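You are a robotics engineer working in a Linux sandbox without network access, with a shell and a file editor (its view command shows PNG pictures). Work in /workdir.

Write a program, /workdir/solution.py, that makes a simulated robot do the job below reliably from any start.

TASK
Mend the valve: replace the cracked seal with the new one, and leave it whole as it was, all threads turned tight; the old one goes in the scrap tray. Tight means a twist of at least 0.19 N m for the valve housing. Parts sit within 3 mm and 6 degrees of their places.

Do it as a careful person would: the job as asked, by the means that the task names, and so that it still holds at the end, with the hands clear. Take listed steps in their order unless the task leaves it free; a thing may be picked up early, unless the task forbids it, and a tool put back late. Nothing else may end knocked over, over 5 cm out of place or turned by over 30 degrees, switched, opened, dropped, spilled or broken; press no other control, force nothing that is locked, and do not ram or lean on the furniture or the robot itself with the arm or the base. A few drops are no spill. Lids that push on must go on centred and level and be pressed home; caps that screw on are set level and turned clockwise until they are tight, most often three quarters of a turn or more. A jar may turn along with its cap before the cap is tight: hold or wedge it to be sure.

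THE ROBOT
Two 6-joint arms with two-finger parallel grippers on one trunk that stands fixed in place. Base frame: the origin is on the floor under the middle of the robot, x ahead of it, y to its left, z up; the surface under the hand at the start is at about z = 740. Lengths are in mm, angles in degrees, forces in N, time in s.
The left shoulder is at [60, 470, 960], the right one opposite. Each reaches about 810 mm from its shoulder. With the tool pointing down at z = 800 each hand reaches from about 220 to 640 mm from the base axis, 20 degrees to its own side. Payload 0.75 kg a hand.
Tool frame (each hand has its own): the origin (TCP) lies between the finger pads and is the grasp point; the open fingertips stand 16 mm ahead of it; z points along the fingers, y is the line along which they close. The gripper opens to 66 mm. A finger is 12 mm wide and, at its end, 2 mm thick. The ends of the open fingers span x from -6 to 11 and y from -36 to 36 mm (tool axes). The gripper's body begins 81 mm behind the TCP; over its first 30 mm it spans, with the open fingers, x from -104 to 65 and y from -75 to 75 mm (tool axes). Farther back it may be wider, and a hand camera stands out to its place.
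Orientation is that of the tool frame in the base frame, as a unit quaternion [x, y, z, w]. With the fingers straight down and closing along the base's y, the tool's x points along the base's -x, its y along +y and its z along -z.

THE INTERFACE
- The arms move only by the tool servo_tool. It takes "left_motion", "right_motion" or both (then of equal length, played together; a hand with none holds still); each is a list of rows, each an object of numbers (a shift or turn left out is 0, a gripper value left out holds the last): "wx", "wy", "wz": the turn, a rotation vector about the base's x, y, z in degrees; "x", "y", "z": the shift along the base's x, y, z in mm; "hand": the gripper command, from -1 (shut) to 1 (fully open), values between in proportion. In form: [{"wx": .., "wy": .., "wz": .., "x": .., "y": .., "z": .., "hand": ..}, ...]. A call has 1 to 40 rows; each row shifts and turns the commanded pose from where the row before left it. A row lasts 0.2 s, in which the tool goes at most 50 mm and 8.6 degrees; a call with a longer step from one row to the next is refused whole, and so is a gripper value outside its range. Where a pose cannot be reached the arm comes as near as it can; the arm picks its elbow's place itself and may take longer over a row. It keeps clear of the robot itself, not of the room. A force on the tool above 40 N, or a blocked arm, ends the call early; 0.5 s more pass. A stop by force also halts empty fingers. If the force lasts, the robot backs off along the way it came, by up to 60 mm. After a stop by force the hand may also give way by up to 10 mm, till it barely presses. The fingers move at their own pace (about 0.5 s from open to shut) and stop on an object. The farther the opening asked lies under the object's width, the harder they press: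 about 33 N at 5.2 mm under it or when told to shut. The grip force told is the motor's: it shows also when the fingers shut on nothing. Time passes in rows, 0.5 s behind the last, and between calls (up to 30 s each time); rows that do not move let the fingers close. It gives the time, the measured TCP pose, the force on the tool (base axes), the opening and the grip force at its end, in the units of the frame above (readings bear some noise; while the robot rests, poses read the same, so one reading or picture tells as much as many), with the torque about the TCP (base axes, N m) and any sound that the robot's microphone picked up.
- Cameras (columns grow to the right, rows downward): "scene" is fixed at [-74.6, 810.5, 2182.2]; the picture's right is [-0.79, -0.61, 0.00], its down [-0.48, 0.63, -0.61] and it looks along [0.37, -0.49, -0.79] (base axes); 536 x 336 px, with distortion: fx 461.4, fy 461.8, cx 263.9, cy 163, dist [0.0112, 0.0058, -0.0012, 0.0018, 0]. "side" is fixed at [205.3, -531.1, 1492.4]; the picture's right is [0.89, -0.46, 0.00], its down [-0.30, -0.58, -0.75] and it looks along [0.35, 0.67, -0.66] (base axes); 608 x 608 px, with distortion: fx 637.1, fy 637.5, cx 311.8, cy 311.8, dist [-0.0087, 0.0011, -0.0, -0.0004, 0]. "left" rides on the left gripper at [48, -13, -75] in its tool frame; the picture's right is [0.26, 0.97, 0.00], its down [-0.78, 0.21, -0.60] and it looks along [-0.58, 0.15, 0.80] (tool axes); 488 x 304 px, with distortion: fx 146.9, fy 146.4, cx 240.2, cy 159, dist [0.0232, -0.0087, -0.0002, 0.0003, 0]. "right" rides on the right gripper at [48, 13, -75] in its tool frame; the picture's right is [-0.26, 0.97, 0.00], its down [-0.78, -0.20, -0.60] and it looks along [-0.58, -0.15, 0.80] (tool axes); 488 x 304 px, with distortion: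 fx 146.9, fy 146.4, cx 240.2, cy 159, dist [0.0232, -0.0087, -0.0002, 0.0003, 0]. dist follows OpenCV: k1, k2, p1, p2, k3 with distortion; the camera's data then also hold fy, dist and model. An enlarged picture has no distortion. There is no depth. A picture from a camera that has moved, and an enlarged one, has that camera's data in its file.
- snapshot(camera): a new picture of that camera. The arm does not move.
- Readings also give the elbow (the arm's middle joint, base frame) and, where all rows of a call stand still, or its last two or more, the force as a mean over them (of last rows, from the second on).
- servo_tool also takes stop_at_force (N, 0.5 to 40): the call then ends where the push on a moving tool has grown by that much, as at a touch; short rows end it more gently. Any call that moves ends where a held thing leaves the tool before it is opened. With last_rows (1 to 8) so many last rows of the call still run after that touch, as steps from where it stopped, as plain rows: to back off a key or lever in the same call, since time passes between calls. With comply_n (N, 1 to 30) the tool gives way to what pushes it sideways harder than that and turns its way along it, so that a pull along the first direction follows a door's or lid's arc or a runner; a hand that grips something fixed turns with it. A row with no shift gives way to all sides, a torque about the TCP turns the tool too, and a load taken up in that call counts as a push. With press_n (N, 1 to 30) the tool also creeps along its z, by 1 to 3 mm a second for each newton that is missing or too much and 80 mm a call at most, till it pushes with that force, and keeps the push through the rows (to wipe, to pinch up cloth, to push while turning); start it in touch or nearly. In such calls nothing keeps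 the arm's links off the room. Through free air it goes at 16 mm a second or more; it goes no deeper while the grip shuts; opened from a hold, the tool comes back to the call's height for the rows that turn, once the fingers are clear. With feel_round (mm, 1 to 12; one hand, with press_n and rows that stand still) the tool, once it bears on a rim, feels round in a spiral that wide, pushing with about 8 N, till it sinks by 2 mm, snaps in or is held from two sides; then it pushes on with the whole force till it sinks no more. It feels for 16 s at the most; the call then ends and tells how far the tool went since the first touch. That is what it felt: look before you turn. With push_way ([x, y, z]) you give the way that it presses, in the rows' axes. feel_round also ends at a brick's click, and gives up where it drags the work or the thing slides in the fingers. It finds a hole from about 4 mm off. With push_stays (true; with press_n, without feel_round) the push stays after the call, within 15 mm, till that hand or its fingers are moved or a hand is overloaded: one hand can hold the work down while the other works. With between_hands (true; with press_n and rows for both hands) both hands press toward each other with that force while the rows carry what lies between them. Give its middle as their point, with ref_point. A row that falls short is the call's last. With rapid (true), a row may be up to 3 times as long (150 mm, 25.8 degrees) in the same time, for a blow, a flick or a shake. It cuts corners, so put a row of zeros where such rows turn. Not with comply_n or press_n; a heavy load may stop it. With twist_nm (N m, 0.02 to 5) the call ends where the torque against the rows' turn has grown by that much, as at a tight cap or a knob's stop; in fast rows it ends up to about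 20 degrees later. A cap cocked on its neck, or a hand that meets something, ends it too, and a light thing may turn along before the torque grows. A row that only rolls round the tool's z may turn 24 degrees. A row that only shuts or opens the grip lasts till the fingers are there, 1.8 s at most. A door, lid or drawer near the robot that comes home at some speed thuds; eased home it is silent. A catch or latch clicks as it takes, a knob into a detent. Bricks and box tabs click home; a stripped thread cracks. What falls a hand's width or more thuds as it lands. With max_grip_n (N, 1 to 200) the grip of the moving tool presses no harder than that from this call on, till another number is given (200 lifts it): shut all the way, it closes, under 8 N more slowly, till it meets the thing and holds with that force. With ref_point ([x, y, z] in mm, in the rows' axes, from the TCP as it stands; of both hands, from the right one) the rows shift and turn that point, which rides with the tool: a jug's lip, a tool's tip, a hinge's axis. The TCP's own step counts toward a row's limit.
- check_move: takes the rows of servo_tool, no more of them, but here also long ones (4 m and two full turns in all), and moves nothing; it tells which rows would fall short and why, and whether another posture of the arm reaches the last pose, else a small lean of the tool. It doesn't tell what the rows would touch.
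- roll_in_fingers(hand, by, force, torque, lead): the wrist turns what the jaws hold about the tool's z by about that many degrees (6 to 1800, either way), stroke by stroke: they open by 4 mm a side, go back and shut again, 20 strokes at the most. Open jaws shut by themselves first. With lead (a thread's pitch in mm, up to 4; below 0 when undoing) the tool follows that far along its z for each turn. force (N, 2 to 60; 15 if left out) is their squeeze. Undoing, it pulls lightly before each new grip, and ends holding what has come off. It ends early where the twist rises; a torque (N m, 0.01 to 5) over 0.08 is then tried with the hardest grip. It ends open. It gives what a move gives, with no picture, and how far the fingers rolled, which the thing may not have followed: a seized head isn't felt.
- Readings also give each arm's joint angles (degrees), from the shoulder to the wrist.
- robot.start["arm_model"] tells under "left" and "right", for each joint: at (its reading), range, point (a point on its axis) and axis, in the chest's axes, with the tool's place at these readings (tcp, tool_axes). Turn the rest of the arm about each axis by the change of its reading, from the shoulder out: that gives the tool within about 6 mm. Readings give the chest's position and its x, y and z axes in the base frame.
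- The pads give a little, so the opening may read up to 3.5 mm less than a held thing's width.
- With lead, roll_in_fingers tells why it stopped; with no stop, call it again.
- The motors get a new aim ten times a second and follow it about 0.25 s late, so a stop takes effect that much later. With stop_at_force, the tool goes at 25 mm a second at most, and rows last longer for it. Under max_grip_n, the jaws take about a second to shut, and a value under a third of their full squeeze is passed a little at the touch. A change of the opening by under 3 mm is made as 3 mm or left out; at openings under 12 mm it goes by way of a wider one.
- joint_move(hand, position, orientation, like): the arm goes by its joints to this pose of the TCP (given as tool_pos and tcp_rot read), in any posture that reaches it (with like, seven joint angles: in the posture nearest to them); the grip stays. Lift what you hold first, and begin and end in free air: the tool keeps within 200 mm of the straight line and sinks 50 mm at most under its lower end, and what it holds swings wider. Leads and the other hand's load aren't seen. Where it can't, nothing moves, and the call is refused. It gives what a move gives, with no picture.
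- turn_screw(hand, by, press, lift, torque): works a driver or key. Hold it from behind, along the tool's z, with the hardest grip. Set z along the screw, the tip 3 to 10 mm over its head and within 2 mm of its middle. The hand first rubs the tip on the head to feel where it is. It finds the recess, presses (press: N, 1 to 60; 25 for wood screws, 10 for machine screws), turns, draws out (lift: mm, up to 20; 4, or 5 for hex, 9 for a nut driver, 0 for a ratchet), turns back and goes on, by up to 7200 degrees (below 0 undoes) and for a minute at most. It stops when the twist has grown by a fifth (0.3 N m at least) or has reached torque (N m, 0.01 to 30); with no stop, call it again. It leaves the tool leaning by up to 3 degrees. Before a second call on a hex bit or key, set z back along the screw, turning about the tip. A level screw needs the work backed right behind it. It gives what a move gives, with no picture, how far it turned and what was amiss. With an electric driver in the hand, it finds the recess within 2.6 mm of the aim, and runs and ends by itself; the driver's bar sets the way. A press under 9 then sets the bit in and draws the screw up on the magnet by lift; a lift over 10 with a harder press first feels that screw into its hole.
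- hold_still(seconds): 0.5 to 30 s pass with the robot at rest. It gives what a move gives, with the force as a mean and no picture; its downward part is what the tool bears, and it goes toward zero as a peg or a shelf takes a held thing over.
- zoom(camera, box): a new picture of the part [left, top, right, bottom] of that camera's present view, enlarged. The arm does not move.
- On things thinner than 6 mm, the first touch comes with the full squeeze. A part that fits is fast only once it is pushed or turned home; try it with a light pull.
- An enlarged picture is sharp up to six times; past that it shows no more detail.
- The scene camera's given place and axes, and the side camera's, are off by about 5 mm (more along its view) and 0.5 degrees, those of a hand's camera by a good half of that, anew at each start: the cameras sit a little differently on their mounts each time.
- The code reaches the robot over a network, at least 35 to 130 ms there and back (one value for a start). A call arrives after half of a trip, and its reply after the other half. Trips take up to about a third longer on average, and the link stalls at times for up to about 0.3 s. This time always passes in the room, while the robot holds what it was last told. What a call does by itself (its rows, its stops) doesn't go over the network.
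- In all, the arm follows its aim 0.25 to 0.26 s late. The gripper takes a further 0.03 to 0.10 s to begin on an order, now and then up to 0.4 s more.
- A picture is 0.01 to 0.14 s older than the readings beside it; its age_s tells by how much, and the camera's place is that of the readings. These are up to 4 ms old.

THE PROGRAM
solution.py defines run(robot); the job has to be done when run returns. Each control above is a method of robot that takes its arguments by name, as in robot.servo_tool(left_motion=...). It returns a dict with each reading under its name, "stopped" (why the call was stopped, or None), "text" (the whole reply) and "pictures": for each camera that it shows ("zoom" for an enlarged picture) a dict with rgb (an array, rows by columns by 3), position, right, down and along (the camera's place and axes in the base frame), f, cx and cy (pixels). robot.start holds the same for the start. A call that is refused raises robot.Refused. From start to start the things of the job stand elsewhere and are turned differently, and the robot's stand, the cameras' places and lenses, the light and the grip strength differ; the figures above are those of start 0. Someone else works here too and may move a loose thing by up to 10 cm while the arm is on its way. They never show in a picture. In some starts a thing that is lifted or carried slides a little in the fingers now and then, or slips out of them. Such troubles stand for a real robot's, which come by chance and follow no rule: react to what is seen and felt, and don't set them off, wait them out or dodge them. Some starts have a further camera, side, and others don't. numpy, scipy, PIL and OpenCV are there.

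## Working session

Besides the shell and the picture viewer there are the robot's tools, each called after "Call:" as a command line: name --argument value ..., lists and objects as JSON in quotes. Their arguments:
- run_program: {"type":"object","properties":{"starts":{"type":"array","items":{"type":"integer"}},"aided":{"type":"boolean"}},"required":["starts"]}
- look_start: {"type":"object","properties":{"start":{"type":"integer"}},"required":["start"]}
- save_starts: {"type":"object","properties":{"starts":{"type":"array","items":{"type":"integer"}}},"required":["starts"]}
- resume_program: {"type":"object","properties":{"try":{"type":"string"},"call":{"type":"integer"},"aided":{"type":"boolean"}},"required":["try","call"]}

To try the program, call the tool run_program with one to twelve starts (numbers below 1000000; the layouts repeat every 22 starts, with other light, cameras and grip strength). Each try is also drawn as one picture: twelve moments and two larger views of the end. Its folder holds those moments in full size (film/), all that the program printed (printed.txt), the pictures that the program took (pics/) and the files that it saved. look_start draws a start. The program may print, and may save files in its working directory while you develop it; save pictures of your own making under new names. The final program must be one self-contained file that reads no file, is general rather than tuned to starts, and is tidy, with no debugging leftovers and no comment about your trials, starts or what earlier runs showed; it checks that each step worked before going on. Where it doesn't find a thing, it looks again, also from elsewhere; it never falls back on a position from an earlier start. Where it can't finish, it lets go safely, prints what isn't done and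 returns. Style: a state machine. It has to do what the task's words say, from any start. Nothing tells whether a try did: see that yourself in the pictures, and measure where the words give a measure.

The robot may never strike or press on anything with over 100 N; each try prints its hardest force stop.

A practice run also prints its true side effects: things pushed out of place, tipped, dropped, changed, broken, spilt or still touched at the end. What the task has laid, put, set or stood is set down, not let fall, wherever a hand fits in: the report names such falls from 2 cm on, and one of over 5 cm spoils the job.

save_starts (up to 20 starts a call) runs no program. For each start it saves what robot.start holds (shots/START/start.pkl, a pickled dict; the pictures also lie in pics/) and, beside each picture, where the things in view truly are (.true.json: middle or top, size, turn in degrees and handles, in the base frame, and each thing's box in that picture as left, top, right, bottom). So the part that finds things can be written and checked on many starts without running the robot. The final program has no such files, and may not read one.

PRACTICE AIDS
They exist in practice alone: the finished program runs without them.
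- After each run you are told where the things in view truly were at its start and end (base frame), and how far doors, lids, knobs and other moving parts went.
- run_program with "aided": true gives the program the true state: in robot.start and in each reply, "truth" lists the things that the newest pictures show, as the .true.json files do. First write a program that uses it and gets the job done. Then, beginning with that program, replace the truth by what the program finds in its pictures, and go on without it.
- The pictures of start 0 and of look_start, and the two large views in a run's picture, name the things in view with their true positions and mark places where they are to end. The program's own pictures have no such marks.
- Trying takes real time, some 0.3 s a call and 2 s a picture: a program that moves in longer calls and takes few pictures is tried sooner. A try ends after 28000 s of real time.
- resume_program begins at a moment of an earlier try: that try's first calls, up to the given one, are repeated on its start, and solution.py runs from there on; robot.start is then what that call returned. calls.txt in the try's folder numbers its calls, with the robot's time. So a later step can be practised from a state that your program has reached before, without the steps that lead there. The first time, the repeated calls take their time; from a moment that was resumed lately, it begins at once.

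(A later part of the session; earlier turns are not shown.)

```bash
cd /workdir && cat p4_arm.py p5_hands.py
```

```text
# ---------------------------------------------------------------- the arms

JOINTS = [0, 1, 3, 4, 5, 6]
STILL = np.zeros(6)
STAR = np.vstack([np.zeros(3), np.eye(3), -np.eye(3)])


class Trouble(Exception):
    """A step did not work."""


class OutOfReach(Trouble):
    """A pose is beyond the arm."""


def cross_matrix(v):
    return np.cross(np.eye(3), v)


def carried(offset):
    """Maps a shift and turn about one point to those about a point at this offset from it."""
    M = np.eye(6)
    M[:3, 3:] = -np.radians(cross_matrix(offset))
    return M


class Chain:
    """An arm's kinematics as its motors read them."""

    def __init__(self, start, side):
        model, chest = start["arm_model"][side], np.array(start["chest position"])
        self.at, self.range = np.array(model["at"])[JOINTS], np.array(model["range"])[JOINTS]
        self.points, self.axes = np.array(model["point"])[JOINTS] + chest, unit(np.array(model["axis"])[JOINTS])
        self.tool = pose(model["tcp"] + chest, Rotation.from_matrix(np.transpose(model["tool_axes"])).as_matrix())

    def forward(self, q):
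        """The tool's pose, and its shift and turn for a degree of each joint."""
        T, points, axes = np.eye(4), [], []
        for point, axis, R in zip(self.points, self.axes, turn(self.axes * (q - self.at)[:, None])):
            points.append(apply(T, point))
            axes.append(T[:3, :3] @ axis)
            T = T @ pose(point - R @ point, R)
        T = T @ self.tool
        return T, np.vstack([np.radians(np.cross(axes, T[:3, 3] - points)).T, np.transpose(axes)])


def solve(forward, goal, q):
    """The joint angles near q at which forward gives the goal, or None."""
    for _ in range(40):
        T, J = forward(q)
        miss = gap(goal, T)
        if np.abs(miss).max() < 0.005:
            return q
        step = np.linalg.solve(J.T @ J + 1e-4 * np.eye(6), J.T @ miss)
        q = q + step * min(1, 15 / np.abs(step).max())
    return None


class Arm:
    """Moves one hand by its true pose.

    The true pose is the read one plus errors that a Kalman filter learns from pictures: joint offsets, sag,
    offsets of the hand and of the mount, and a rest that holds only near the last picture's posture.
    Each joint sticks within a band of its command, so commands lead by the band's edge.
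    """

    ERRORS = np.r_[[2.5] * 6, [0.6] * 3, [3] * 3, [1] * 3, [12, 12, 3, 0.5, 0.5, 2], [0.8] * 3, [0.2] * 3]
    LAGS = np.r_[4, 4, 8, 0.7, 0.7, 0.4, [0.6] * 6, 0.04, 0.2, 0.08, 0.08, 0.08, 0.08, 0.05, 0.3, 0.2, 0.1, 0.1, 0.1]
    STICKING = np.array([0.06, 0.12, 0.12, 0.1, 0.12, 0.15])
    STIFFNESS = np.array([150, 240, 280, 60, 200, 60])

    def __init__(self, robot, side):
        self.robot, self.side, self.chain = robot, side, Chain(robot.start, side)
        self.shoulder, self.partner = self.chain.points[1], None
        self.take_reading(robot.start)
        self.aim_q, self.aim = self.q, self.chain.forward(self.q)[0]
        self.lags = np.r_[np.zeros(12), 0.16, 1.05, 0.3, 0.2, 0.2, 0.3, np.zeros(6)]
        self.lag_doubt = np.diag(self.LAGS ** 2)
        self.eye_read = self.eye = inv(self.chain.tool @ TIPS) @ View(robot.start["pictures"][side]).read
        self.errors, self.doubt, self.seen_q = np.zeros(27), np.diag(self.ERRORS ** 2), self.q
        self.picture_size = robot.start["pictures"][side]["rgb"].shape[1::-1]
        self.lens = View(robot.start["pictures"][side])

    def take_reading(self, reply):
        read = pose(reply[self.side + "_tool_pos"], Rotation.from_quat(reply[self.side + "_tcp_rot"]).as_matrix())
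        q = np.array(reply[self.side + "_joint angles"])[JOINTS]
        T, J = self.chain.forward(q)
        weight = 1 / np.array([0.12] * 3 + [0.04] * 3) ** 2
        self.q = q + np.linalg.solve((J.T * weight) @ J + np.eye(6) / 0.04 ** 2, (J.T * weight) @ gap(read, T))
        self.width, self.twist = reply[self.side + "_gripper_width"], reply[self.side + "_moment"][2]
        self.reply = reply

    def call(self, name, **arguments):
        reply = getattr(self.robot, name)(**arguments)
        self.take_reading(reply)
        self.partner.take_reading(reply)
        self.stopped = reply["stopped"] or ("out of reach" if "out of reach" in reply["text"] else None)
        if self.stopped or name == "joint_move":
            self.lose_aim()
        if reply["stopped"]:
            self.partner.lose_aim()

    def heard(self, sound):
        return any(line.startswith("heard") and sound in line for line in self.reply["text"].split("\n"))

    # The true pose.

    def nearness(self, q):
        return np.exp(-np.sum(((q - self.seen_q) / [20, 20, 25, 20, 25, 50]) ** 2))

    def model(self, q):
        """The hand's true pose, and its rates by the joints and by the errors."""
        e, near = self.errors, self.nearness(q)
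        sag = np.zeros((6, 3))
        sag[[1, 2, 4], [0, 1, 2]] = self.chain.forward(q)[1][2, [1, 2, 4]] / 8
        tool, J = self.chain.forward(q + e[:6] + sag @ e[6:9])
        T = tool @ TIPS @ pose(e[9:12], turn(e[12:15]))
        J = carried(T[:3, 3] - tool[:3, 3]) @ J
        mount = carried(T[:3, 3] - self.shoulder)
        T = nudged(T, mount @ e[15:21] + near * e[21:])
        return T, J, np.hstack([J, J @ sag, np.kron(np.eye(2), T[:3, :3]), mount, near * np.eye(6)])

    @property
    def place(self):
        return self.model(self.q)[0]

    def learn(self, view, fit, place, play=STILL):
        """Takes in that the picture shows a thing at place, give or take the shifts and turns of play.

        Tells whether that is believable; if it is not, nothing is learnt.
        """
        near = self.nearness(view.q)
        fade = np.r_[np.ones(21), [0.95 * near] * 6]
        self.errors, self.seen_q = self.errors * fade, view.q
        self.doubt = self.doubt * np.outer(fade, fade) + np.diag((1 - fade ** 2) * self.ERRORS ** 2)
        seen = place @ inv(fit.T) @ inv(self.eye)
        G = np.kron(np.eye(2), (seen @ self.eye)[:3, :3].T) @ carried(place[:3, 3] - seen[:3, 3])
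        slack = carried(seen[:3, 3] - place[:3, 3]) * play
        noise = ((6 + 600 * (1 - fit.share) ** 2) * np.linalg.inv(G.T @ fit.info @ G)
                 + np.diag([0.1] * 3 + [0.03] * 3) ** 2 + slack @ slack.T)
        before = self.errors
        for _ in range(3):
            T, _, A = self.model(view.q)
            weight, news = np.linalg.inv(A @ self.doubt @ A.T + noise), gap(seen, T) + A @ (self.errors - before)
            gain = self.doubt @ A.T @ weight
            self.errors = before + gain @ news
        self.surprise = news @ weight @ news
        if self.surprise > 60:
            self.errors = before
            return False
        self.doubt = self.doubt - gain @ A @ self.doubt
        view.camera = self.model(view.q)[0] @ self.eye
        return True

    # Looking.

    def look(self, points=None):
        """A picture from the hand's camera, enlarged to hold these points if any are given."""
        if points is None:
            view = View(self.robot.snapshot(camera=self.side)["pictures"][self.side])
        else:
            uv = self.lens.project(apply(inv(self.place @ self.eye), points))
            view = zoom(self.robot, self.side, uv, self.picture_size)
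        view.q = solve(self.chain.forward, view.read @ inv(TIPS @ self.eye_read), self.q)
        view.q = self.q if view.q is None else view.q
        view.camera = self.model(view.q)[0] @ self.eye
        view.hide([(shape, inv(self.eye) @ T) for shapes in (FINGER_ENDS, KNUCKLES)
                   for shape, T in fingers(shapes, self.width)], 0.008)
        return view

    def find_fingers(self):
        """Finds where the camera sits on the hand from where it sees the open fingers."""
        view = self.look(apply(self.place, [(x, y, z) for x in (-12, 12) for y in (-42, 42) for z in (6, -15)]))
        view.hidden[:] = 0
        view.hide([(shape, inv(self.eye) @ T) for shape, T in fingers(KNUCKLES, self.width)], 0.15)
        body, guess = fingers(FINGER_ENDS, self.width), inv(self.eye)
        fit = max((Fit(view, body, pose(size * way) @ guess, [4, 4, 4, 0.2, 0.2, 0.2])
                   for size in (4, 9) for way in STAR), key=lambda fit: fit.merit)
        if fit.share > 0.88:
            self.eye = inv(fit.T)
        return fit.share > 0.88

    # Moving.

    def joints_for(self, goal, q=None):
        q = solve(lambda q: self.model(q)[:2], goal, self.q if q is None else q)
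        if q is None:
            raise OutOfReach(f"the {self.side} hand does not reach {goal[:3, 3].round()}")
        return q

    def lead_rates(self, q, way):
        """How the lead that each joint's command needs, going that way, depends on the lags."""
        T, J = self.chain.forward(q)
        offset = np.linalg.solve(J.T @ J + 1e-4 * np.eye(6), J.T) @ block_diag(np.eye(3), T[:3, :3])
        return np.hstack([offset, np.diag(J[2] / 8), np.diag(way), np.eye(6)])

    def command(self, q, way=STILL):
        return q + self.lead_rates(q, way) @ self.lags

    def rows(self, aims, grip=None):
        """The rows, by their argument's name, that command these joint angles one after another."""
        rows = []
        for q in aims:
            T = self.chain.forward(q)[0]
            rows.append(dict(zip(("x", "y", "z", "wx", "wy", "wz"), map(float, gap(T, self.aim)))))
            self.aim, self.aim_q = T, q
            if grip is not None:
                rows[-1]["hand"] = float(np.clip(grip / 33 - 1, -1, 1))
        return {self.side + "_motion": rows}

    def send(self, aims, grip=None, **options):
        """Commands these joint angles; tells why the call stopped early, if it did."""
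        self.call("servo_tool", **self.rows(aims, grip), **options)
        return self.stopped

    def lose_aim(self):
        self.aim_q = self.command(self.q)
        self.aim = self.chain.forward(self.aim_q)[0]
        self.lag_doubt[:6, :6] += np.diag(2 * self.LAGS[:6]) ** 2

    def follow(self, path, free=True, **options):
        """Leads the joints along the path and eases them; in free air, learns the lags from where they end."""
        start, last, way, aims = self.q, self.q, STILL, []
        for q in path:
            moves = np.abs(q - last) > 0.03
            way, last = np.where(moves, np.sign(q - last), way), np.where(moves, q, last)
            aims.append(self.command(q, way))
        stopped = self.send(aims + [aims[-1]] * 2 + [self.command(path[-1])], **options)
        drift = 0.02 + 0.004 * np.abs(path[-1] - start).max()
        self.lag_doubt[18:, 18:] += np.diag(drift * self.LAGS[18:] / 0.2) ** 2
        if free and not stopped:
            A = self.lead_rates(self.q, way)[way != 0]
            noise = np.diag(self.STICKING[way != 0] ** 2)
            gain = self.lag_doubt @ A.T @ np.linalg.inv(A @ self.lag_doubt @ A.T + noise)
            self.lags = self.lags + gain @ ((aims[-1] - self.q)[way != 0] - A @ self.lags)
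            self.lag_doubt = self.lag_doubt - gain @ A @ self.lag_doubt
        return stopped

    def line(self, goal, speed):
        """Joint angles, one for each row, along the straight way to the goal."""
        start = self.place
        way = gap(goal, start)
        rows = max(np.linalg.norm(way[:3]) / (0.2 * speed), np.linalg.norm(way[3:]) / min(0.1 * speed, 5.0))
        count = int(np.clip(1.3 * rows + 2, 2, 37))
        u = np.arange(1, count + 1) / count
        path = [self.q]
        for share in u - 0.3 * np.sin(2 * np.pi * u) / (2 * np.pi):
            path.append(self.joints_for(nudged(start, share * way), path[-1]))
        return path[1:]

    def move(self, goal, speed=120, **options):
        return self.follow(self.line(goal, speed), **options)

    def settle(self, goal, within=0.4, tries=8):
        """Closes the last gap: by the whole arm, and the last millimetre by the wrist alone."""
        for i in range(tries):
            T, J, _ = self.model(self.q)
            miss = gap(goal, T)
            if np.linalg.norm(miss[:2]) > 1.5 or abs(miss[2]) > 2 or np.abs(miss[3:]).max() > 0.8:
                self.move(goal, 20)
            elif np.linalg.norm(miss[:2]) > within:
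                self.follow([self.q + np.r_[0, 0, 0, np.linalg.solve(J[[0, 1, 5], 3:], [*miss[:2], 0])]])
            else:
                return i
        return tries

    def swing(self, goal, like):
        """Goes to the goal by the joints, in the posture near like."""
        q = self.joints_for(goal, like)
        T = self.chain.forward(self.command(q))[0]
        self.call("joint_move", hand=self.side, position=T[:3, 3].tolist(),
                  orientation=Rotation.from_matrix(T[:3, :3]).as_quat().tolist(), like=np.insert(q, 2, 0).tolist())

    def push(self, q, force, way=STILL):
        """Two rows' commands that lead to the posture q and push there with this force (a vector)."""
        aim = self.command(q, way) + np.degrees(np.degrees(force @ self.chain.forward(q)[1][:3]) / 1000 / self.STIFFNESS)
        return [(self.aim_q + aim) / 2, aim]

    def shove(self, work, goal, most, step):
        """Goes to the goal along the work's axis, with up to most newtons; tells how far it fell short.

        Where the other hand holds the work it pushes back, and the goal moves with the work.
        """
        other, home = self.partner, self.partner.q
        goal, force, trim, stalls = inv(work.place) @ goal, 0.0, np.zeros(6), 0
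        sign = np.sign((goal - inv(work.place) @ self.place)[2, 3])

        def left():
            return sign * (goal - inv(work.place) @ self.place)[2, 3]

        def press(q, newtons):
            push = sign * newtons * work.place[:3, 2]
            back = other.rows(other.push(home, -0.7 * push)) if work.carrier is other else {}
            return self.send(self.push(q, push, np.clip((q - self.q) / 0.05, -1, 1)), **back)

        for _ in range(150):
            before = left()
            if before < 0.4 or stalls > 3 or self.heard("snap"):
                break
            trim = np.clip(0.9 * trim + 0.4 * gap(along(work.place, -sign * before) @ goal, self.place), -3, 3)
            if press(self.joints_for(nudged(along(work.place, -sign * max(before - step, 0)) @ goal, trim)), force):
                force, stalls = 0.6 * force, stalls + 1
                continue
            gained = before - left()
            stalls += force >= most and gained < 0.3
            force = np.clip(force + np.clip(min(step, before) - gained, -3, 1 + (most - force) / 3), 0, most)
        short = left()
        press(self.q, 0)
        return short


def zoom(robot, camera, uv, size):
    """An enlarged picture of the box round these pixels."""
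    size = np.array(size)
    low, high = uv.min(0), uv.max(0)
    half = np.clip((high - low).astype(float) / size, 1 / 6, 1).max() * size / 2
    middle = np.clip((low + high) / 2, half, size - half)
    box = np.round(np.r_[middle - half, middle + half]).astype(int)
    return View(robot.zoom(camera=camera, box=box.tolist())["pictures"]["zoom"])


# ---------------------------------------------------------------- what a hand can do

REACH = 575  # of the wrist, from the shoulder
BENCH = np.array([[200, -600], [720, 800]])  # the corners of the part of the table that the hands can use
PALM = 88.7  # behind the fingertips
HAND_BODY = [(45, 0), (65, 35), (120, 85)]  # radius, and the height over the fingertips at which it begins


def stood(T, z=TABLE):
    """The pose set upright at this height."""
    return pose([T[0, 3], T[1, 3], z], turn(upright(T)) @ T[:3, :3])


def turned_about(T, point, vector):
    return pose(point) @ pose(axes=turn(vector)) @ pose(-np.asarray(point, float)) @ T


def aligned(axis, target):
    """The least turn that takes one unit vector to another."""
    return turn(unit(np.cross(axis, target)) * np.degrees(np.arccos(np.clip(axis @ target, -1, 1))))


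class Hand(Arm):
    """An arm that sees, takes and lays the things on a table."""

    def __init__(self, robot, side, table):
        super().__init__(robot, side)
        self.table, self.riders, self.grip, self.snapped = table, [], 0.0, False

    def call(self, name, **arguments):
        super().call(name, **arguments)
        self.snapped |= self.heard("snap")
        for hand in (self, self.partner):
            if hand.held and hand.width < hand.grip - (15 if hand.held.soft else 5):
                thing = hand.held
                thing.lose()
                raise Trouble(f"the {thing.name} has slipped out of the {hand.side} hand")

    @property
    def held(self):
        return self.riders[0] if self.riders else None

    def distance(self, point):
        return np.linalg.norm((point - self.shoulder)[:2])

    def axes_at(self, point, lean=0.0, twist=0.0):
        """The hand's axes with its camera looking away from the shoulder."""
        return hand_axes(bearing(point - self.shoulder) + twist, lean)

    def over(self, thing, height, lean=0.0, twist=0.0):
        """The hand's pose with the fingertips on the thing's axis."""
        axes = aligned(UP, thing.place[:3, 2]) @ self.axes_at(thing.spot, lean, twist)
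        return along(pose(along(thing.place, height + 4)[:3, 3], axes), 4)

    def stretch(self, goal):
        """How far the wrist is from the shoulder with the hand at the goal."""
        return np.linalg.norm(along(goal, -200)[:3, 3] - self.shoulder - self.errors[15:18])

    def lean_for(self, point):
        """The least lean at which the fingertips reach the point with ease."""
        for lean in range(0, 56, 2):
            if self.stretch(pose(point, self.axes_at(point, lean))) < REACH:
                return lean
        raise OutOfReach(f"the {self.side} hand does not reach {point.round()}")

    # Seeing.

    def scenery(self, thing, near, view):
        """The shapes, in the camera's frame, of all that is near a point, but for one thing."""
        pieces = [piece for other in self.table.riders + self.riders + self.partner.riders
                  if other is not thing and np.linalg.norm((other.spot - near)[:2]) < 200
                  for piece in placed(other.body(thing), other.place)]
        if self.partner.held:
            pieces += placed(fingers(FINGER_ENDS, self.partner.width), self.partner.place)
        return placed(pieces, inv(view.camera))

    def fit(self, thing, shift, tip, body=None, guess=None):
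        """Looks at a thing that may be off by shift (mm) and tip (degrees), and fits its shape.

        With a guess, the thing is expected there instead of at its place, and turned any way.
        """
        place, widen = thing.place if guess is None else guess, 1 + shift / thing.radius
        view = self.look(apply(place, thing.corners() * [widen, widen, 1]))
        others, spread = self.scenery(thing, place[:3, 3], view), [shift] * 3 + [tip, tip, 0.01 if thing.round else 2 * tip]
        spins = [0] if guess is None or thing.round or thing.fixed else range(0, 180, 15)
        fits = [best_fit(view, body or thing.body(), inv(view.camera) @ place @ pose(axes=turn(spin * UP)), spread, others)
                for spin in spins]
        return view, max(fits, key=lambda fit: fit.merit)

    def sight(self, thing, shift=5, tip=1.5, guess=None):
        """Looks at a thing that stands on the table, and learns from it where it and the hand are."""
        body, floor = thing.body() + thing.shadow, (thing.place if guess is None else guess)[2, 3]
        view, fit = self.fit(thing, shift, tip, body, guess)
        if not fit.sound or thing.fixed:
            return fit.sound and self.learn(view, fit, thing.place)
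        if thing.name == "valve" or not thing.riders:
            self.learn(view, fit, stood(view.camera @ fit.T, floor), [50, 50, 0, 0, 0, 50])
        place, spin = stood(view.camera @ fit.T, floor), 0.01 if thing.round else 2
        fit = Fit(view, body, inv(view.camera) @ place, [3, 3, 0.04, 0.02, 0.02, spin], self.scenery(thing, place[:3, 3], view))
        if fit.sound:
            thing.leave(thing.carrier if guess is None else self.table, stood(view.camera @ fit.T, floor))
        return fit.sound

    def outlook(self, point, distance, lean=0):
        """A pose from which the camera sees the point past the fingers."""
        for lean in range(lean, 61, 5):
            goal = pose(point, self.axes_at(point, lean)) @ pose([-40, 0, -distance])
            if self.stretch(goal) < REACH - 20:
                return goal
        raise OutOfReach(f"the {self.side} hand cannot look at {point.round()}")

    def spot_out(self, thing, mark):
        """Looks for the colour of the mark, a part of the thing, and tries the likeliest patches."""
        height = (inv(thing.place) @ mark.place)[2, 3] + 0.8 * mark.height
        found = [(abs(np.log(width / 1.8 / mark.radius + 1e-6)), point - height * UP)
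                 for point, width in patches(self.look(), mark.colour, TABLE + height)
                 if (BENCH[0] < point[:2]).all() and (point[:2] < BENCH[1]).all()]
        return any(self.sight(thing, 7, 4, pose(spot, thing.place[:3, :3] if thing.fixed else None))
                   for misfit, spot in sorted(found, key=lambda f: f[0])[:4] if misfit < 0.7)

    def search(self, thing, mark, around):
        """Looks for a thing, first around a point and then from ever farther off."""
        for dx, dy in ((0, 0), (-110, 0), (0, 130), (0, -130), (90, 0), (-110, 200), (-110, -200)):
            point = np.r_[np.clip(around[:2] + [dx, dy], BENCH[0] + 60, BENCH[1] - 120), TABLE]
            try:
                self.go(self.outlook(point, 300, 10))
            except OutOfReach:
                continue
            if self.spot_out(thing, mark):
                return True
        return False

    def measure(self, thing, tip=4):
        """Measures how a thing lies in the fingers of either hand."""
        if thing.soft and self.grip < 46.5:
            return
        view, fit = self.fit(thing, 3, tip)
        if fit.share < 0.6:
            view, fit = max((view, fit), self.fit(thing, 8, 12), key=lambda seen: seen[1].share * seen[1].sound)
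        if not fit.sound:
            raise Trouble(f"the {thing.name} is not in the hand as it should be")
        thing.leave(thing.carrier, view.camera @ fit.T)

    def gauge(self, ring, carrier, heights):
        """Looks for a ring on the carrier's axis, at about one of these heights, and notes where it sits."""
        ring.put(None, ring.place)
        view = self.look(np.vstack([apply(along(carrier.place, h), 1.2 * ring.corners()) for h in heights]))
        axis = inv(view.camera) @ carrier.place
        others = self.scenery(ring, carrier.spot, view)
        fit = max((Fit(view, ring.body(), along(axis, h), [1.5, 1.5, 5, 1, 1, 0.01], others) for h in heights),
                  key=lambda fit: fit.merit)
        found = (inv(axis) @ fit.T)[:3, 3]
        if fit.sound and np.linalg.norm(found[:2]) < 5:
            ring.put(carrier, pose(found[2] * UP))
        return ring.carrier is carrier

    # Moving.

    def straight(self, goal, speed=120, **options):
        stopped = self.move(goal, speed, **options)
        if stopped:
            raise (OutOfReach if stopped == "out of reach" else Trouble)(f"the {self.side} hand stopped: {stopped}")

    def clear_height(self, a, b):
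        """How high the fingertips must be to pass from a to b over all that is in the way."""
        body = list(HAND_BODY)
        if self.held:
            body.append((self.held.radius + 8, self.held.bottom - self.place[2, 3]))
        way = a[:2] + np.linspace(0, 1, 40)[:, None] * (b - a)[:2]
        tops = [(np.linalg.norm(way - thing.spot[:2], axis=1).min() - thing.radius, thing.top)
                for thing in self.table.riders + self.partner.riders] + [(0, TABLE + 5)]
        return 15 + max(top - height for far, top in tops for radius, height in body if far < radius)

    def go(self, goal, speed=120):
        """Goes to the goal: up, across and down as far as needed."""
        here = self.place
        height = self.clear_height(here[:3, 3], goal[:3, 3])
        if np.linalg.norm((goal - here)[:2, 3]) > 12:
            if here[2, 3] < height - 3:
                self.straight(raised(here, height - here[2, 3]), min(speed, 60))
            if goal[2, 3] < height - 3:
                self.straight(raised(goal, height - goal[2, 3]), speed)
                speed = min(speed, 60)
        self.straight(goal, speed)

    def rise(self, height, speed=50):
        self.straight(raised(self.place, height - self.place[2, 3]), speed, free=False)

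    def carrying(self, place, axes):
        """The hand's pose, with about these axes, that has the held thing on the axis of place."""
        T = pose(axes=axes) @ self.held.offset
        R = aligned(T[:3, 2], place[:3, 2])
        return pose(place[:3, 3] - R @ T[:3, 3], R @ axes)

    def slide(self, work, goal, most):
        """Like shove for a loose fit: in whole strokes, since parts that pause on the way tend to catch."""
        goal = inv(work.place) @ goal

        def left():
            return (goal - inv(work.place) @ self.place)[2, 3]

        for _ in range(6):
            self.move(work.place @ goal, 25, free=False, stop_at_force=24)
            step = np.clip(left(), -7, 7)
            if abs(step) < 3 or self.shove(work, along(work.place, step - left()) @ goal, most, 2) > 5 or abs(left()) < 3:
                break
        return abs(left())

    # Taking and laying.

    def jaws(self, width, force=200):
        self.send([self.aim_q] * (3 if width else 8), grip=width, max_grip_n=force)

    def close_on(self, thing, width=None, force=200):
        self.jaws(0, force)
        if not -5 < self.width - (width or thing.width) < 3:
            raise Trouble(f"the fingers missed the {thing.name}")
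        self.grip = self.width

    def release(self, carrier, place=None, opening=66):
        thing = self.held
        thing.leave(carrier, thing.place if place is None else place)
        self.jaws(opening)

    def reach_down(self, thing, tips, lean=0.0, twist=0.0):
        """Lowers the fingertips along the thing's axis to this height."""
        self.straight(self.over(thing, tips + 6, lean, twist), 30)
        self.settle(self.over(thing, tips + 6, lean, twist), 0.6)
        self.straight(self.over(thing, tips, lean, twist), 15, free=False)

    def grasp(self, thing, lean=0.0, twist=0.0):
        """Comes down over a thing whose place is known, and takes it."""
        lowest = TABLE - 0.5
        if thing.name == "piston":
            self.jaws(thing.width + 16)
        else:
            lowest = max(lowest, thing.carrier.spot[2] + thing.carrier.height - PALM)
        self.reach_down(thing, max(thing.tips, lowest - thing.spot[2]), lean, twist)
        if thing.soft and thing.carrier is self.table:
            self.close_on(thing, thing.width - 5, 6)
        else:
            self.close_on(thing)
        thing.leave(self, thing.place)

    def confirm(self, thing, shift):
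        if not self.sight(thing, shift):
            thing.lose()
            raise Trouble(f"the {thing.name} is not where it was")

    def approach(self, thing, above, shift, lean=0.0):
        """Hovers over a thing on the table and makes sure where it is."""
        self.go(self.over(thing, thing.top - thing.spot[2] + above, lean))
        self.confirm(thing, shift)

    def pick(self, thing, lean=0.0):
        """Takes a thing up from where it lies."""
        for above, shift in ((45, 10), (15, 3)):
            self.approach(thing, above, shift, lean)
        self.grasp(thing, lean)
        self.rise(self.place[2, 3] + 25, 30)

    def lay(self, carrier, place, twist=0.0):
        """Sets the held thing down at a place and lets go."""
        thing, axes = self.held, self.axes_at(place[:3, 3], twist=twist)
        self.go(self.carrying(raised(place, 30), axes), 90)
        self.measure(thing)
        goal = self.carrying(place, axes)
        goal = raised(goal, max(place[2, 3] - goal[2, 3], 0))
        self.straight(raised(goal, 6), 30)
        self.straight(raised(goal, -2.5), 15, free=False)
        self.release(carrier, stood(thing.place, place[2, 3]), min(thing.width + 10, 66))
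        self.rise(max(thing.top, carrier.spot[2] + carrier.height) + 25)
        self.jaws(66)
```

```bash
cd /workdir && cat p1_geometry.py p3_things.py p8_run.txt xlib.py
```

```text
import cv2
import numpy as np
from scipy.linalg import block_diag
from scipy.spatial import ConvexHull
from scipy.spatial.transform import Rotation


# ---------------------------------------------------------------- geometry

UP = np.array([0.0, 0.0, 1.0])


def turn(vector):
    return Rotation.from_rotvec(np.asarray(vector, float), degrees=True).as_matrix()


def turn_of(matrix):
    return Rotation.from_matrix(matrix).as_rotvec(degrees=True)


def pose(place=(0, 0, 0), axes=None):
    T = np.eye(4)
    T[:3, 3] = place
    if axes is not None:
        T[:3, :3] = axes
    return T


def inv(T):
    return pose(-T[:3, :3].T @ T[:3, 3], T[:3, :3].T)


def apply(T, points):
    return np.asarray(points, float) @ T[:3, :3].T + T[:3, 3]


def unit(v):
    v = np.asarray(v, float)
    return v / np.maximum(np.linalg.norm(v, axis=-1, keepdims=True), 1e-12)


def gap(A, B):
    """The shift and turn (outer axes) that take pose B to pose A."""
    return np.r_[A[:3, 3] - B[:3, 3], turn_of(A[:3, :3] @ B[:3, :3].T)]


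def nudged(T, x):
    """The pose shifted by x[:3] and turned by x[3:] about its own origin."""
    return pose(T[:3, 3] + x[:3], turn(x[3:]) @ T[:3, :3])


def raised(T, dz):
    return pose(T[:3, 3] + dz * UP, T[:3, :3])


def along(T, distance):
    return T @ pose(distance * UP)


def tilt(T):
    return np.degrees(np.arccos(np.clip(T[2, 2], -1, 1)))


def upright(T):
    """The turn vector that stands the pose's z axis straight up."""
    return unit(np.cross(T[:3, 2], UP)) * tilt(T)


def bearing(v):
    return np.degrees(np.arctan2(v[1], v[0]))


def heading(angle):
    return np.array([np.cos(np.radians(angle)), np.sin(np.radians(angle)), 0.0])


def hand_axes(yaw, lean=0.0):
    """Fingers down, camera looking along the bearing yaw, fingertips leaning that way by lean."""
    return turn([0, 0, yaw]) @ turn([0, -lean, 0]) @ np.diag([-1.0, 1.0, -1.0])


def yaw_of(T):
    return bearing(T[:3, 1]) - 90 + 360 * (bearing(T[:3, 1]) < -90)


# ---------------------------------------------------------------- the things of the job

TABLE = 740.0
HERE = np.eye(4)


def both_fingers(points):
    return [Block("black", np.array(points, float) * [1, side, 1]) for side in (1, -1)]


# The hand's frame is the tool's, moved to the middle between the fingertips.
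TIPS = pose([3.6, 0, 16])
FINGER_ENDS = both_fingers([(x, y, 0) for x in (-5, 5) for y in (0.1, 1.7)]
                           + [(15.1, 6, -54), (15.7, 25.2, -54), (-24.3, 5.4, -54), (-24, 22, -54)])
KNUCKLES = both_fingers([(x, y, z) for x, z in ((15, -54), (19, -60), (21, -72), (16, -84), (-32, -84), (-30, -66))
                         for y in (6, 27)])


def fingers(shapes, width):
    return [(shape, pose([0, side * width / 2, 0])) for shape, side in zip(shapes, (1, -1))]


def placed(body, T):
    return [(shape, T @ place) for shape, place in body]


def solid(colour, corners, light=1.0):
    return [(Turned(colour, corners, light), HERE)]


def lining(colour, radius, height):
    """The shaded wall of a bore."""
    return solid(colour, [(radius - 0.03, 0), (radius, 0), (radius, height + 0.01), (radius - 0.03, height + 0.01)], 0.5)


def hollow(colour, radius, height):
    """A dark round opening."""
    return solid(colour, [(0, height), (radius, height), (radius, height + 0.02), (0, height + 0.02)], 0.4)


class Thing:
    """Something rigid, with its origin in the middle of its underside, that rides on a carrier.

    tips is the height at which the fingertips take it, width how wide it is there, seat its height on the piston.
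    """

    def __init__(self, name, colour, radius, height, shapes, tips=0, width=0, seat=0):
        self.name, self.colour, self.radius, self.height, self.shapes = name, colour, radius, height, shapes
        self.tips, self.width, self.seat = tips, width, seat
        self.carrier, self.offset, self.riders, self.fixed = None, HERE, [], False

    @property
    def place(self):
        return self.offset if self.carrier is None else self.carrier.place @ self.offset

    @property
    def spot(self):
        return self.place[:3, 3]

    @property
    def soft(self):
        return "seal" in self.name

    @property
    def round(self):
        return isinstance(self.shapes[0][0], Turned)

    @property
    def shadow(self):
        """The dark table seen through its bore."""
        deep = self.name in ("lid", "float", "collar")
        return solid(self.colour, [(0, 0), (12.8, 0), (12.8, 0.02), (0, 0.02)], 0.5) if deep else []

    @property
    def top(self):
        return apply(self.place, self.corners())[:, 2].max()

    @property
    def bottom(self):
        return apply(self.place, self.corners())[:, 2].min()

    @property
    def level(self):
        """Its height on its carrier."""
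        return self.offset[2, 3]

    def put(self, carrier, offset):
        if carrier is not self.carrier:
            if self.carrier is not None:
                self.carrier.riders.remove(self)
            if carrier is not None:
                carrier.riders.append(self)
        self.carrier, self.offset = carrier, offset

    def leave(self, carrier, place):
        self.put(carrier, inv(carrier.place) @ place)

    def lose(self):
        if not self.fixed:
            self.put(None, self.place)

    def body(self, without=None):
        return self.shapes + [piece for rider in self.riders if rider is not without
                              for piece in placed(rider.body(without), rider.offset)]

    def corners(self):
        """Points round the thing and its riders, in its own frame."""
        own = [self.radius * heading(a) + z * UP for a in range(0, 360, 45) for z in (0, self.height)]
        return np.vstack([own] + [apply(rider.offset, rider.corners()) for rider in self.riders])


def make_valve():
    block = [(slab("wood", 62, 62, 3, [(0, 0, 1.1), (0, 19.8, 1.4)]), HERE)]
    base = solid("grey", [(0, 19.8), (42.1, 19.8), (42.1, 25.8, 0.8), (25.7, 25.8), (25.7, 35), (20.5, 35),
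                          (20.5, 47, 0.8), (16.5, 47), (16.5, 29), (0, 29)])
    return Thing("valve", "wood", 88, 20, block + base)


def make_stand():
    return Thing("stand", "wood", 32, 27, solid("wood", [(0, 0), (32, 0), (32, 7.5, 0.8), (17, 7.5), (17, 20, 1),
                                                         (11, 20), (11, 27, 1.5), (0, 27)]))


def make_tray():
    p = slab("wood", 50, 65, 10, [(0, 0, 2), (0, 25, 1)]).points
    floor_and_walls = (p[:, 2] < 4, p[:, 0] < 0, p[:, 0] > 0, p[:, 1] < 0, p[:, 1] > 0)
    return Thing("scrap tray", "yellow", 78, 25, [(Block("wood", p[part]), HERE) for part in floor_and_walls])


def make_housing():
    return Thing("housing", "white", 29.5, 76, lining("white", 26.5, 76)
                 + solid("white", [(26.5, 0), (29.46, 0, 0.5), (29.46, 76, 0.7), (26.5, 76)]), 62, 59)


def make_piston():
    return Thing("piston", "white", 16, 106, hollow("white", 8.9, 106)
                 + solid("white", [(0, 0), (16.1, 0, 1), (16.1, 18), (12.13, 18), (12.13, 106, 1.2), (0, 106)]), 89, 24)


def make_seal(name, colour):
    return Thing(name, colour, 25, 4, solid(colour, [(12.55, 0), (25.05, 0, 1.05), (25.05, 4, 1.05), (12.55, 4)]),
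                 -4, 50, 18)


def make_collar():
    return Thing("collar", "orange", 22, 16, lining("orange", 12.8, 16)
                 + solid("orange", [(12.8, 0), (22.1, 0, 0.6), (22.1, 3.4, 0.8), (17.1, 3.4), (17.1, 16, 1.2),
                                    (12.8, 16)]), 6.5, 34, 22)


def make_float():
    return Thing("float", "blue", 24, 24, lining("blue", 12.8, 24)
                 + solid("blue", [(12.8, 0), (24, 0, 2), (24, 24, 2), (12.8, 24)]), 7, 48, 38)


def make_lid():
    return Thing("lid", "grey", 29.5, 18, lining("grey", 13, 18)
                 + solid("grey", [(13, 0), (26, 0), (26, 6), (29.45, 6), (29.45, 18, 2.3), (13, 18)]), 8.5, 59, 62)


def make_funnel():
    return Thing("funnel", "green", 19, 38, hollow("green", 16.6, 38)
                 + solid("green", [(0, 0), (8.8, 0), (8.8, 10), (12.7, 10), (12.7, 24), (19, 34.5), (19, 38, 0.5),
                                   (0, 38)]), 23, 34.5, 96)


def underside(piston):
    """The piston's dark bore and its lowest ring as they show from below, against any light background."""
    foot = hollow("black", 9, -0.05) + solid("table", [(0, 0), (16.1, 0, 1), (16.1, 18), (0, 18)])
    return foot + [piece for ring in piston.riders[:1] for piece in placed(ring.shapes, ring.offset)]




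def run(robot):
    job, failures = Job(robot), Counter()
    state = job.next_state()
    for _ in range(200):
        try:
            state()
            state = job.next_state()
        except job.troubles as trouble:
            print(f"{state.__name__}: {trouble}")
            failures[state.__name__] += 1
            if failures[state.__name__] > 6:
                break
            state = job.recover
        if state is None:
            print("the valve is mended")
            return
    job.give_up()
import pickle, io, sys, copyreg, os
np.set_printoptions(precision=2,suppress=True,linewidth=200)
LOG=[]; HIST=[]; DEV=dict(n=0,quiet=False)
def keep(view,tag,fit=None,**k):
    LOG.append(dict(tag=tag,rgb=view.rgb,f=view.f,c=view.c,dist=view.dist,hidden=view.hidden,camera=view.camera,marks=getattr(fit,'marks',None),good=getattr(fit,'good',None),**k))
def flush(): open('hist.txt','w').write('\n'.join(HIST)); pickle.dump(LOG,open('log.pkl','wb'))
class Counted:
    def __init__(s,robot): s.r=robot; s.start=robot.start; s.Refused=robot.Refused
    def __getattr__(s,k):
        if k.startswith('__') or k=='r': raise AttributeError(k)
        f=getattr(s.r,k)
        def g(*a,**kw):
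            DEV['n']+=1; r=f(*a,**kw)
            if 'truth' in r and r.get('pictures'): DEV['truth']={t['name']:t for t in r['truth'] if 'centre' in t}
            if 't' in r: HIST.append('%d t%.1f %s '%(DEV['n'],r['t'],k[:5])+' | '.join('%s F%s w%.1f'%(np.array(r[h+'_tool_pos'])-[0,0,740],np.array(r[h+'_wrist_force']).round(),r[h+'_gripper_width']) for h in ('left','right')))
            snd=[l for l in r['text'].split('\n') if l.startswith('heard')]
            if snd or r.get('stopped') or 'out of reach' in r['text']: print('   ! call',DEV['n'],k,snd or '',(r.get('stopped') or '')[:90],'REACH' if 'out of reach' in r['text'] else '')
            return r
        return g
NAMES={'piston':'valve piston','new seal':'new seal','cracked seal':'cracked seal','collar':'backing collar','float':'valve float','housing':'valve housing','lid':'housing lid','funnel':'overflow funnel','stand':'seal stand','scrap tray':'scrap tray','valve':'valve housing'}
def miss(thing,T):
    t=DEV.get('truth',{}).get(NAMES[thing.name])
    if not t: return ''
    return 'err %s tilt %.1f/%d'%((apply(T,[0,0,64 if thing.name=='valve' else thing.height/2])-t['centre']).round(1),tilt(T),t['tilt'])
_fit=Hand.fit
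def logged_fit(self,thing,*a,**k):
    view,fit=_fit(self,thing,*a,**k); keep(view,'%s %s %.2f'%(self.side[0],thing.name,fit.share),fit,T=fit.T,guess=thing.place,n=DEV['n'])
    if not DEV['quiet']: print('   #%d %s %s %.2f n%d'%(len(LOG)-1,self.side[0],thing.name,fit.share,fit.count),gap(view.camera@fit.T,thing.place).round(1)[:5],miss(thing,view.camera@fit.T))
    return view,fit
Hand.fit=logged_fit
_shove=Hand.shove
def logged_shove(self,*a,**k):
    n=DEV['n']; p=a[0].spot; r=_shove(self,*a,**k)
    if not DEV['quiet']: print('   shove',DEV['n']-n,'calls, short %.1f'%r,'F',F(self),'work moved',(a[0].spot-p).round(1))
    return r
Hand.shove=logged_shove
def tr(a,*names):
    T={t['name']:t for t in a.robot.snapshot(camera=a.side).get('truth',[]) if 'centre' in t}
    return ' '.join('%s%s/%d/y%d'%(n,np.array(t['centre']).astype(int),t['tilt'],t['yaw']) for n in names for k,t in T.items() if k.endswith(n))
def F(a): return np.array(a.reply[a.side+'_wrist_force'])
def status(a,tag=''):
    H=a.place; print(tag,'t',a.reply['t'],H[:3,3].round(1),'q',a.q.round(),'F',F(a),'M',a.reply[a.side+'_moment'],'w',a.width)
def snap(a,tag,pts=None): keep(a.look(pts),tag)
class P(pickle.Pickler):
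    def persistent_id(s,o):
        if isinstance(o,Counted): return 'robot'
        if isinstance(o,type) and globals().get(o.__name__) is o and o.__module__==Hand.__module__: return o.__name__
def save(name,obj):
    f=io.BytesIO(); P(f).dump((obj,DEV['n'])); open(name+'.pkl','wb').write(f.getvalue())
def restore(robot,path):
    u=pickle.Unpickler(open(path,'rb')); c=Counted(robot); u.persistent_load=lambda k: c if k=='robot' else globals()[k]
    obj,DEV['n']=u.load(); return obj
def run(robot):
    out=sys.stdout; sys.stdout=f=open('full.txt','w'); end='END ok'
    try: test(robot)
    except Exception as e:
        import traceback; traceback.print_exc(file=f); end='END %r'%e+('' if isinstance(e,Trouble) else str([(t.name,t.lineno) for t in traceback.extract_tb(e.__traceback__)][2:]))
    finally:
        flush(); f.close(); sys.stdout=out; L=open('full.txt').read().split('\n')
        print('\n'.join([l[:220] for l in L if l.startswith(('>>','TROUBLE'))]+[l for l in L if l.startswith('==')][-1:]+[end]))
def setup(robot): return Job(Counted(robot))
_learn=Arm.learn
def logged_learn(self,*a):
    r=_learn(self,*a)
    if self.surprise>20 or not r: print('   surprise %.0f'%self.surprise,r)
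    return r
Arm.learn=logged_learn
def resume(robot,tr,call):
    import glob
    j,name=restore(robot,glob.glob('/workdir/runs/%s*/cp%d.pkl'%(tr,call))[0]); return j,getattr(j,name)
def drive(j,state=None,until=None):
    state=state or j.next_state()
    while state is not None:
        print('==',state.__name__,'call',DEV['n'],'t',j.left.reply['t']); save('cp%d'%DEV['n'],(j,state.__name__))
        if state.__name__==until: break
        try: state(); state=j.next_state()
        except (Trouble,j.left.robot.Refused) as e:
            import traceback
            print('TROUBLE',state.__name__,'call',DEV['n'],e,[t.name for t in traceback.extract_tb(e.__traceback__)][2:5]); DEV['tr']=DEV.get('tr',0)+1
            if DEV['tr']>DEV.get('most',7): raise
            state=j.recover
_gauge=Hand.gauge
def logged_gauge(self,ring,carrier,heights):
    r=_gauge(self,ring,carrier,heights); print('   gauge',ring.name,r,'%.1f'%ring.level,miss(ring,ring.place)); return r
Hand.gauge=logged_gauge
_close=Hand.close_on
def logged_close(self,thing,*a,**k):
    z=self.place[:3,3]-thing.spot; f=F(self)
    try: return _close(self,thing,*a,**k)
    finally:
        if not DEV['quiet']: print('   close',thing.name,'at',z.round(1),'->',(self.place[:3,3]-thing.spot).round(1),'w',self.width,'F',f,F(self))
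Hand.close_on=logged_close
def trace(a,*names,every=1):
    send=a.send; p=a.partner
    def g(*x,**k):
        r=send(*x,**k)
        if DEV['n']%every==0: print('>>',DEV['n'],(a.place[:3,3]-[0,0,TABLE]).round().astype(int),F(a).round().astype(int),a.width,'|',(p.place[:3,3]-[0,0,TABLE]).round().astype(int),F(p).round().astype(int),'rel %.1f'%(a.place-p.place)[2,3],tr(a,*names) if names else '')
        return r
    a.send=g
def untrace(a): del a.send
def resync(j,robot):
    for a in (j.left,j.right): a.take_reading(robot.start); a.lose_aim()
```

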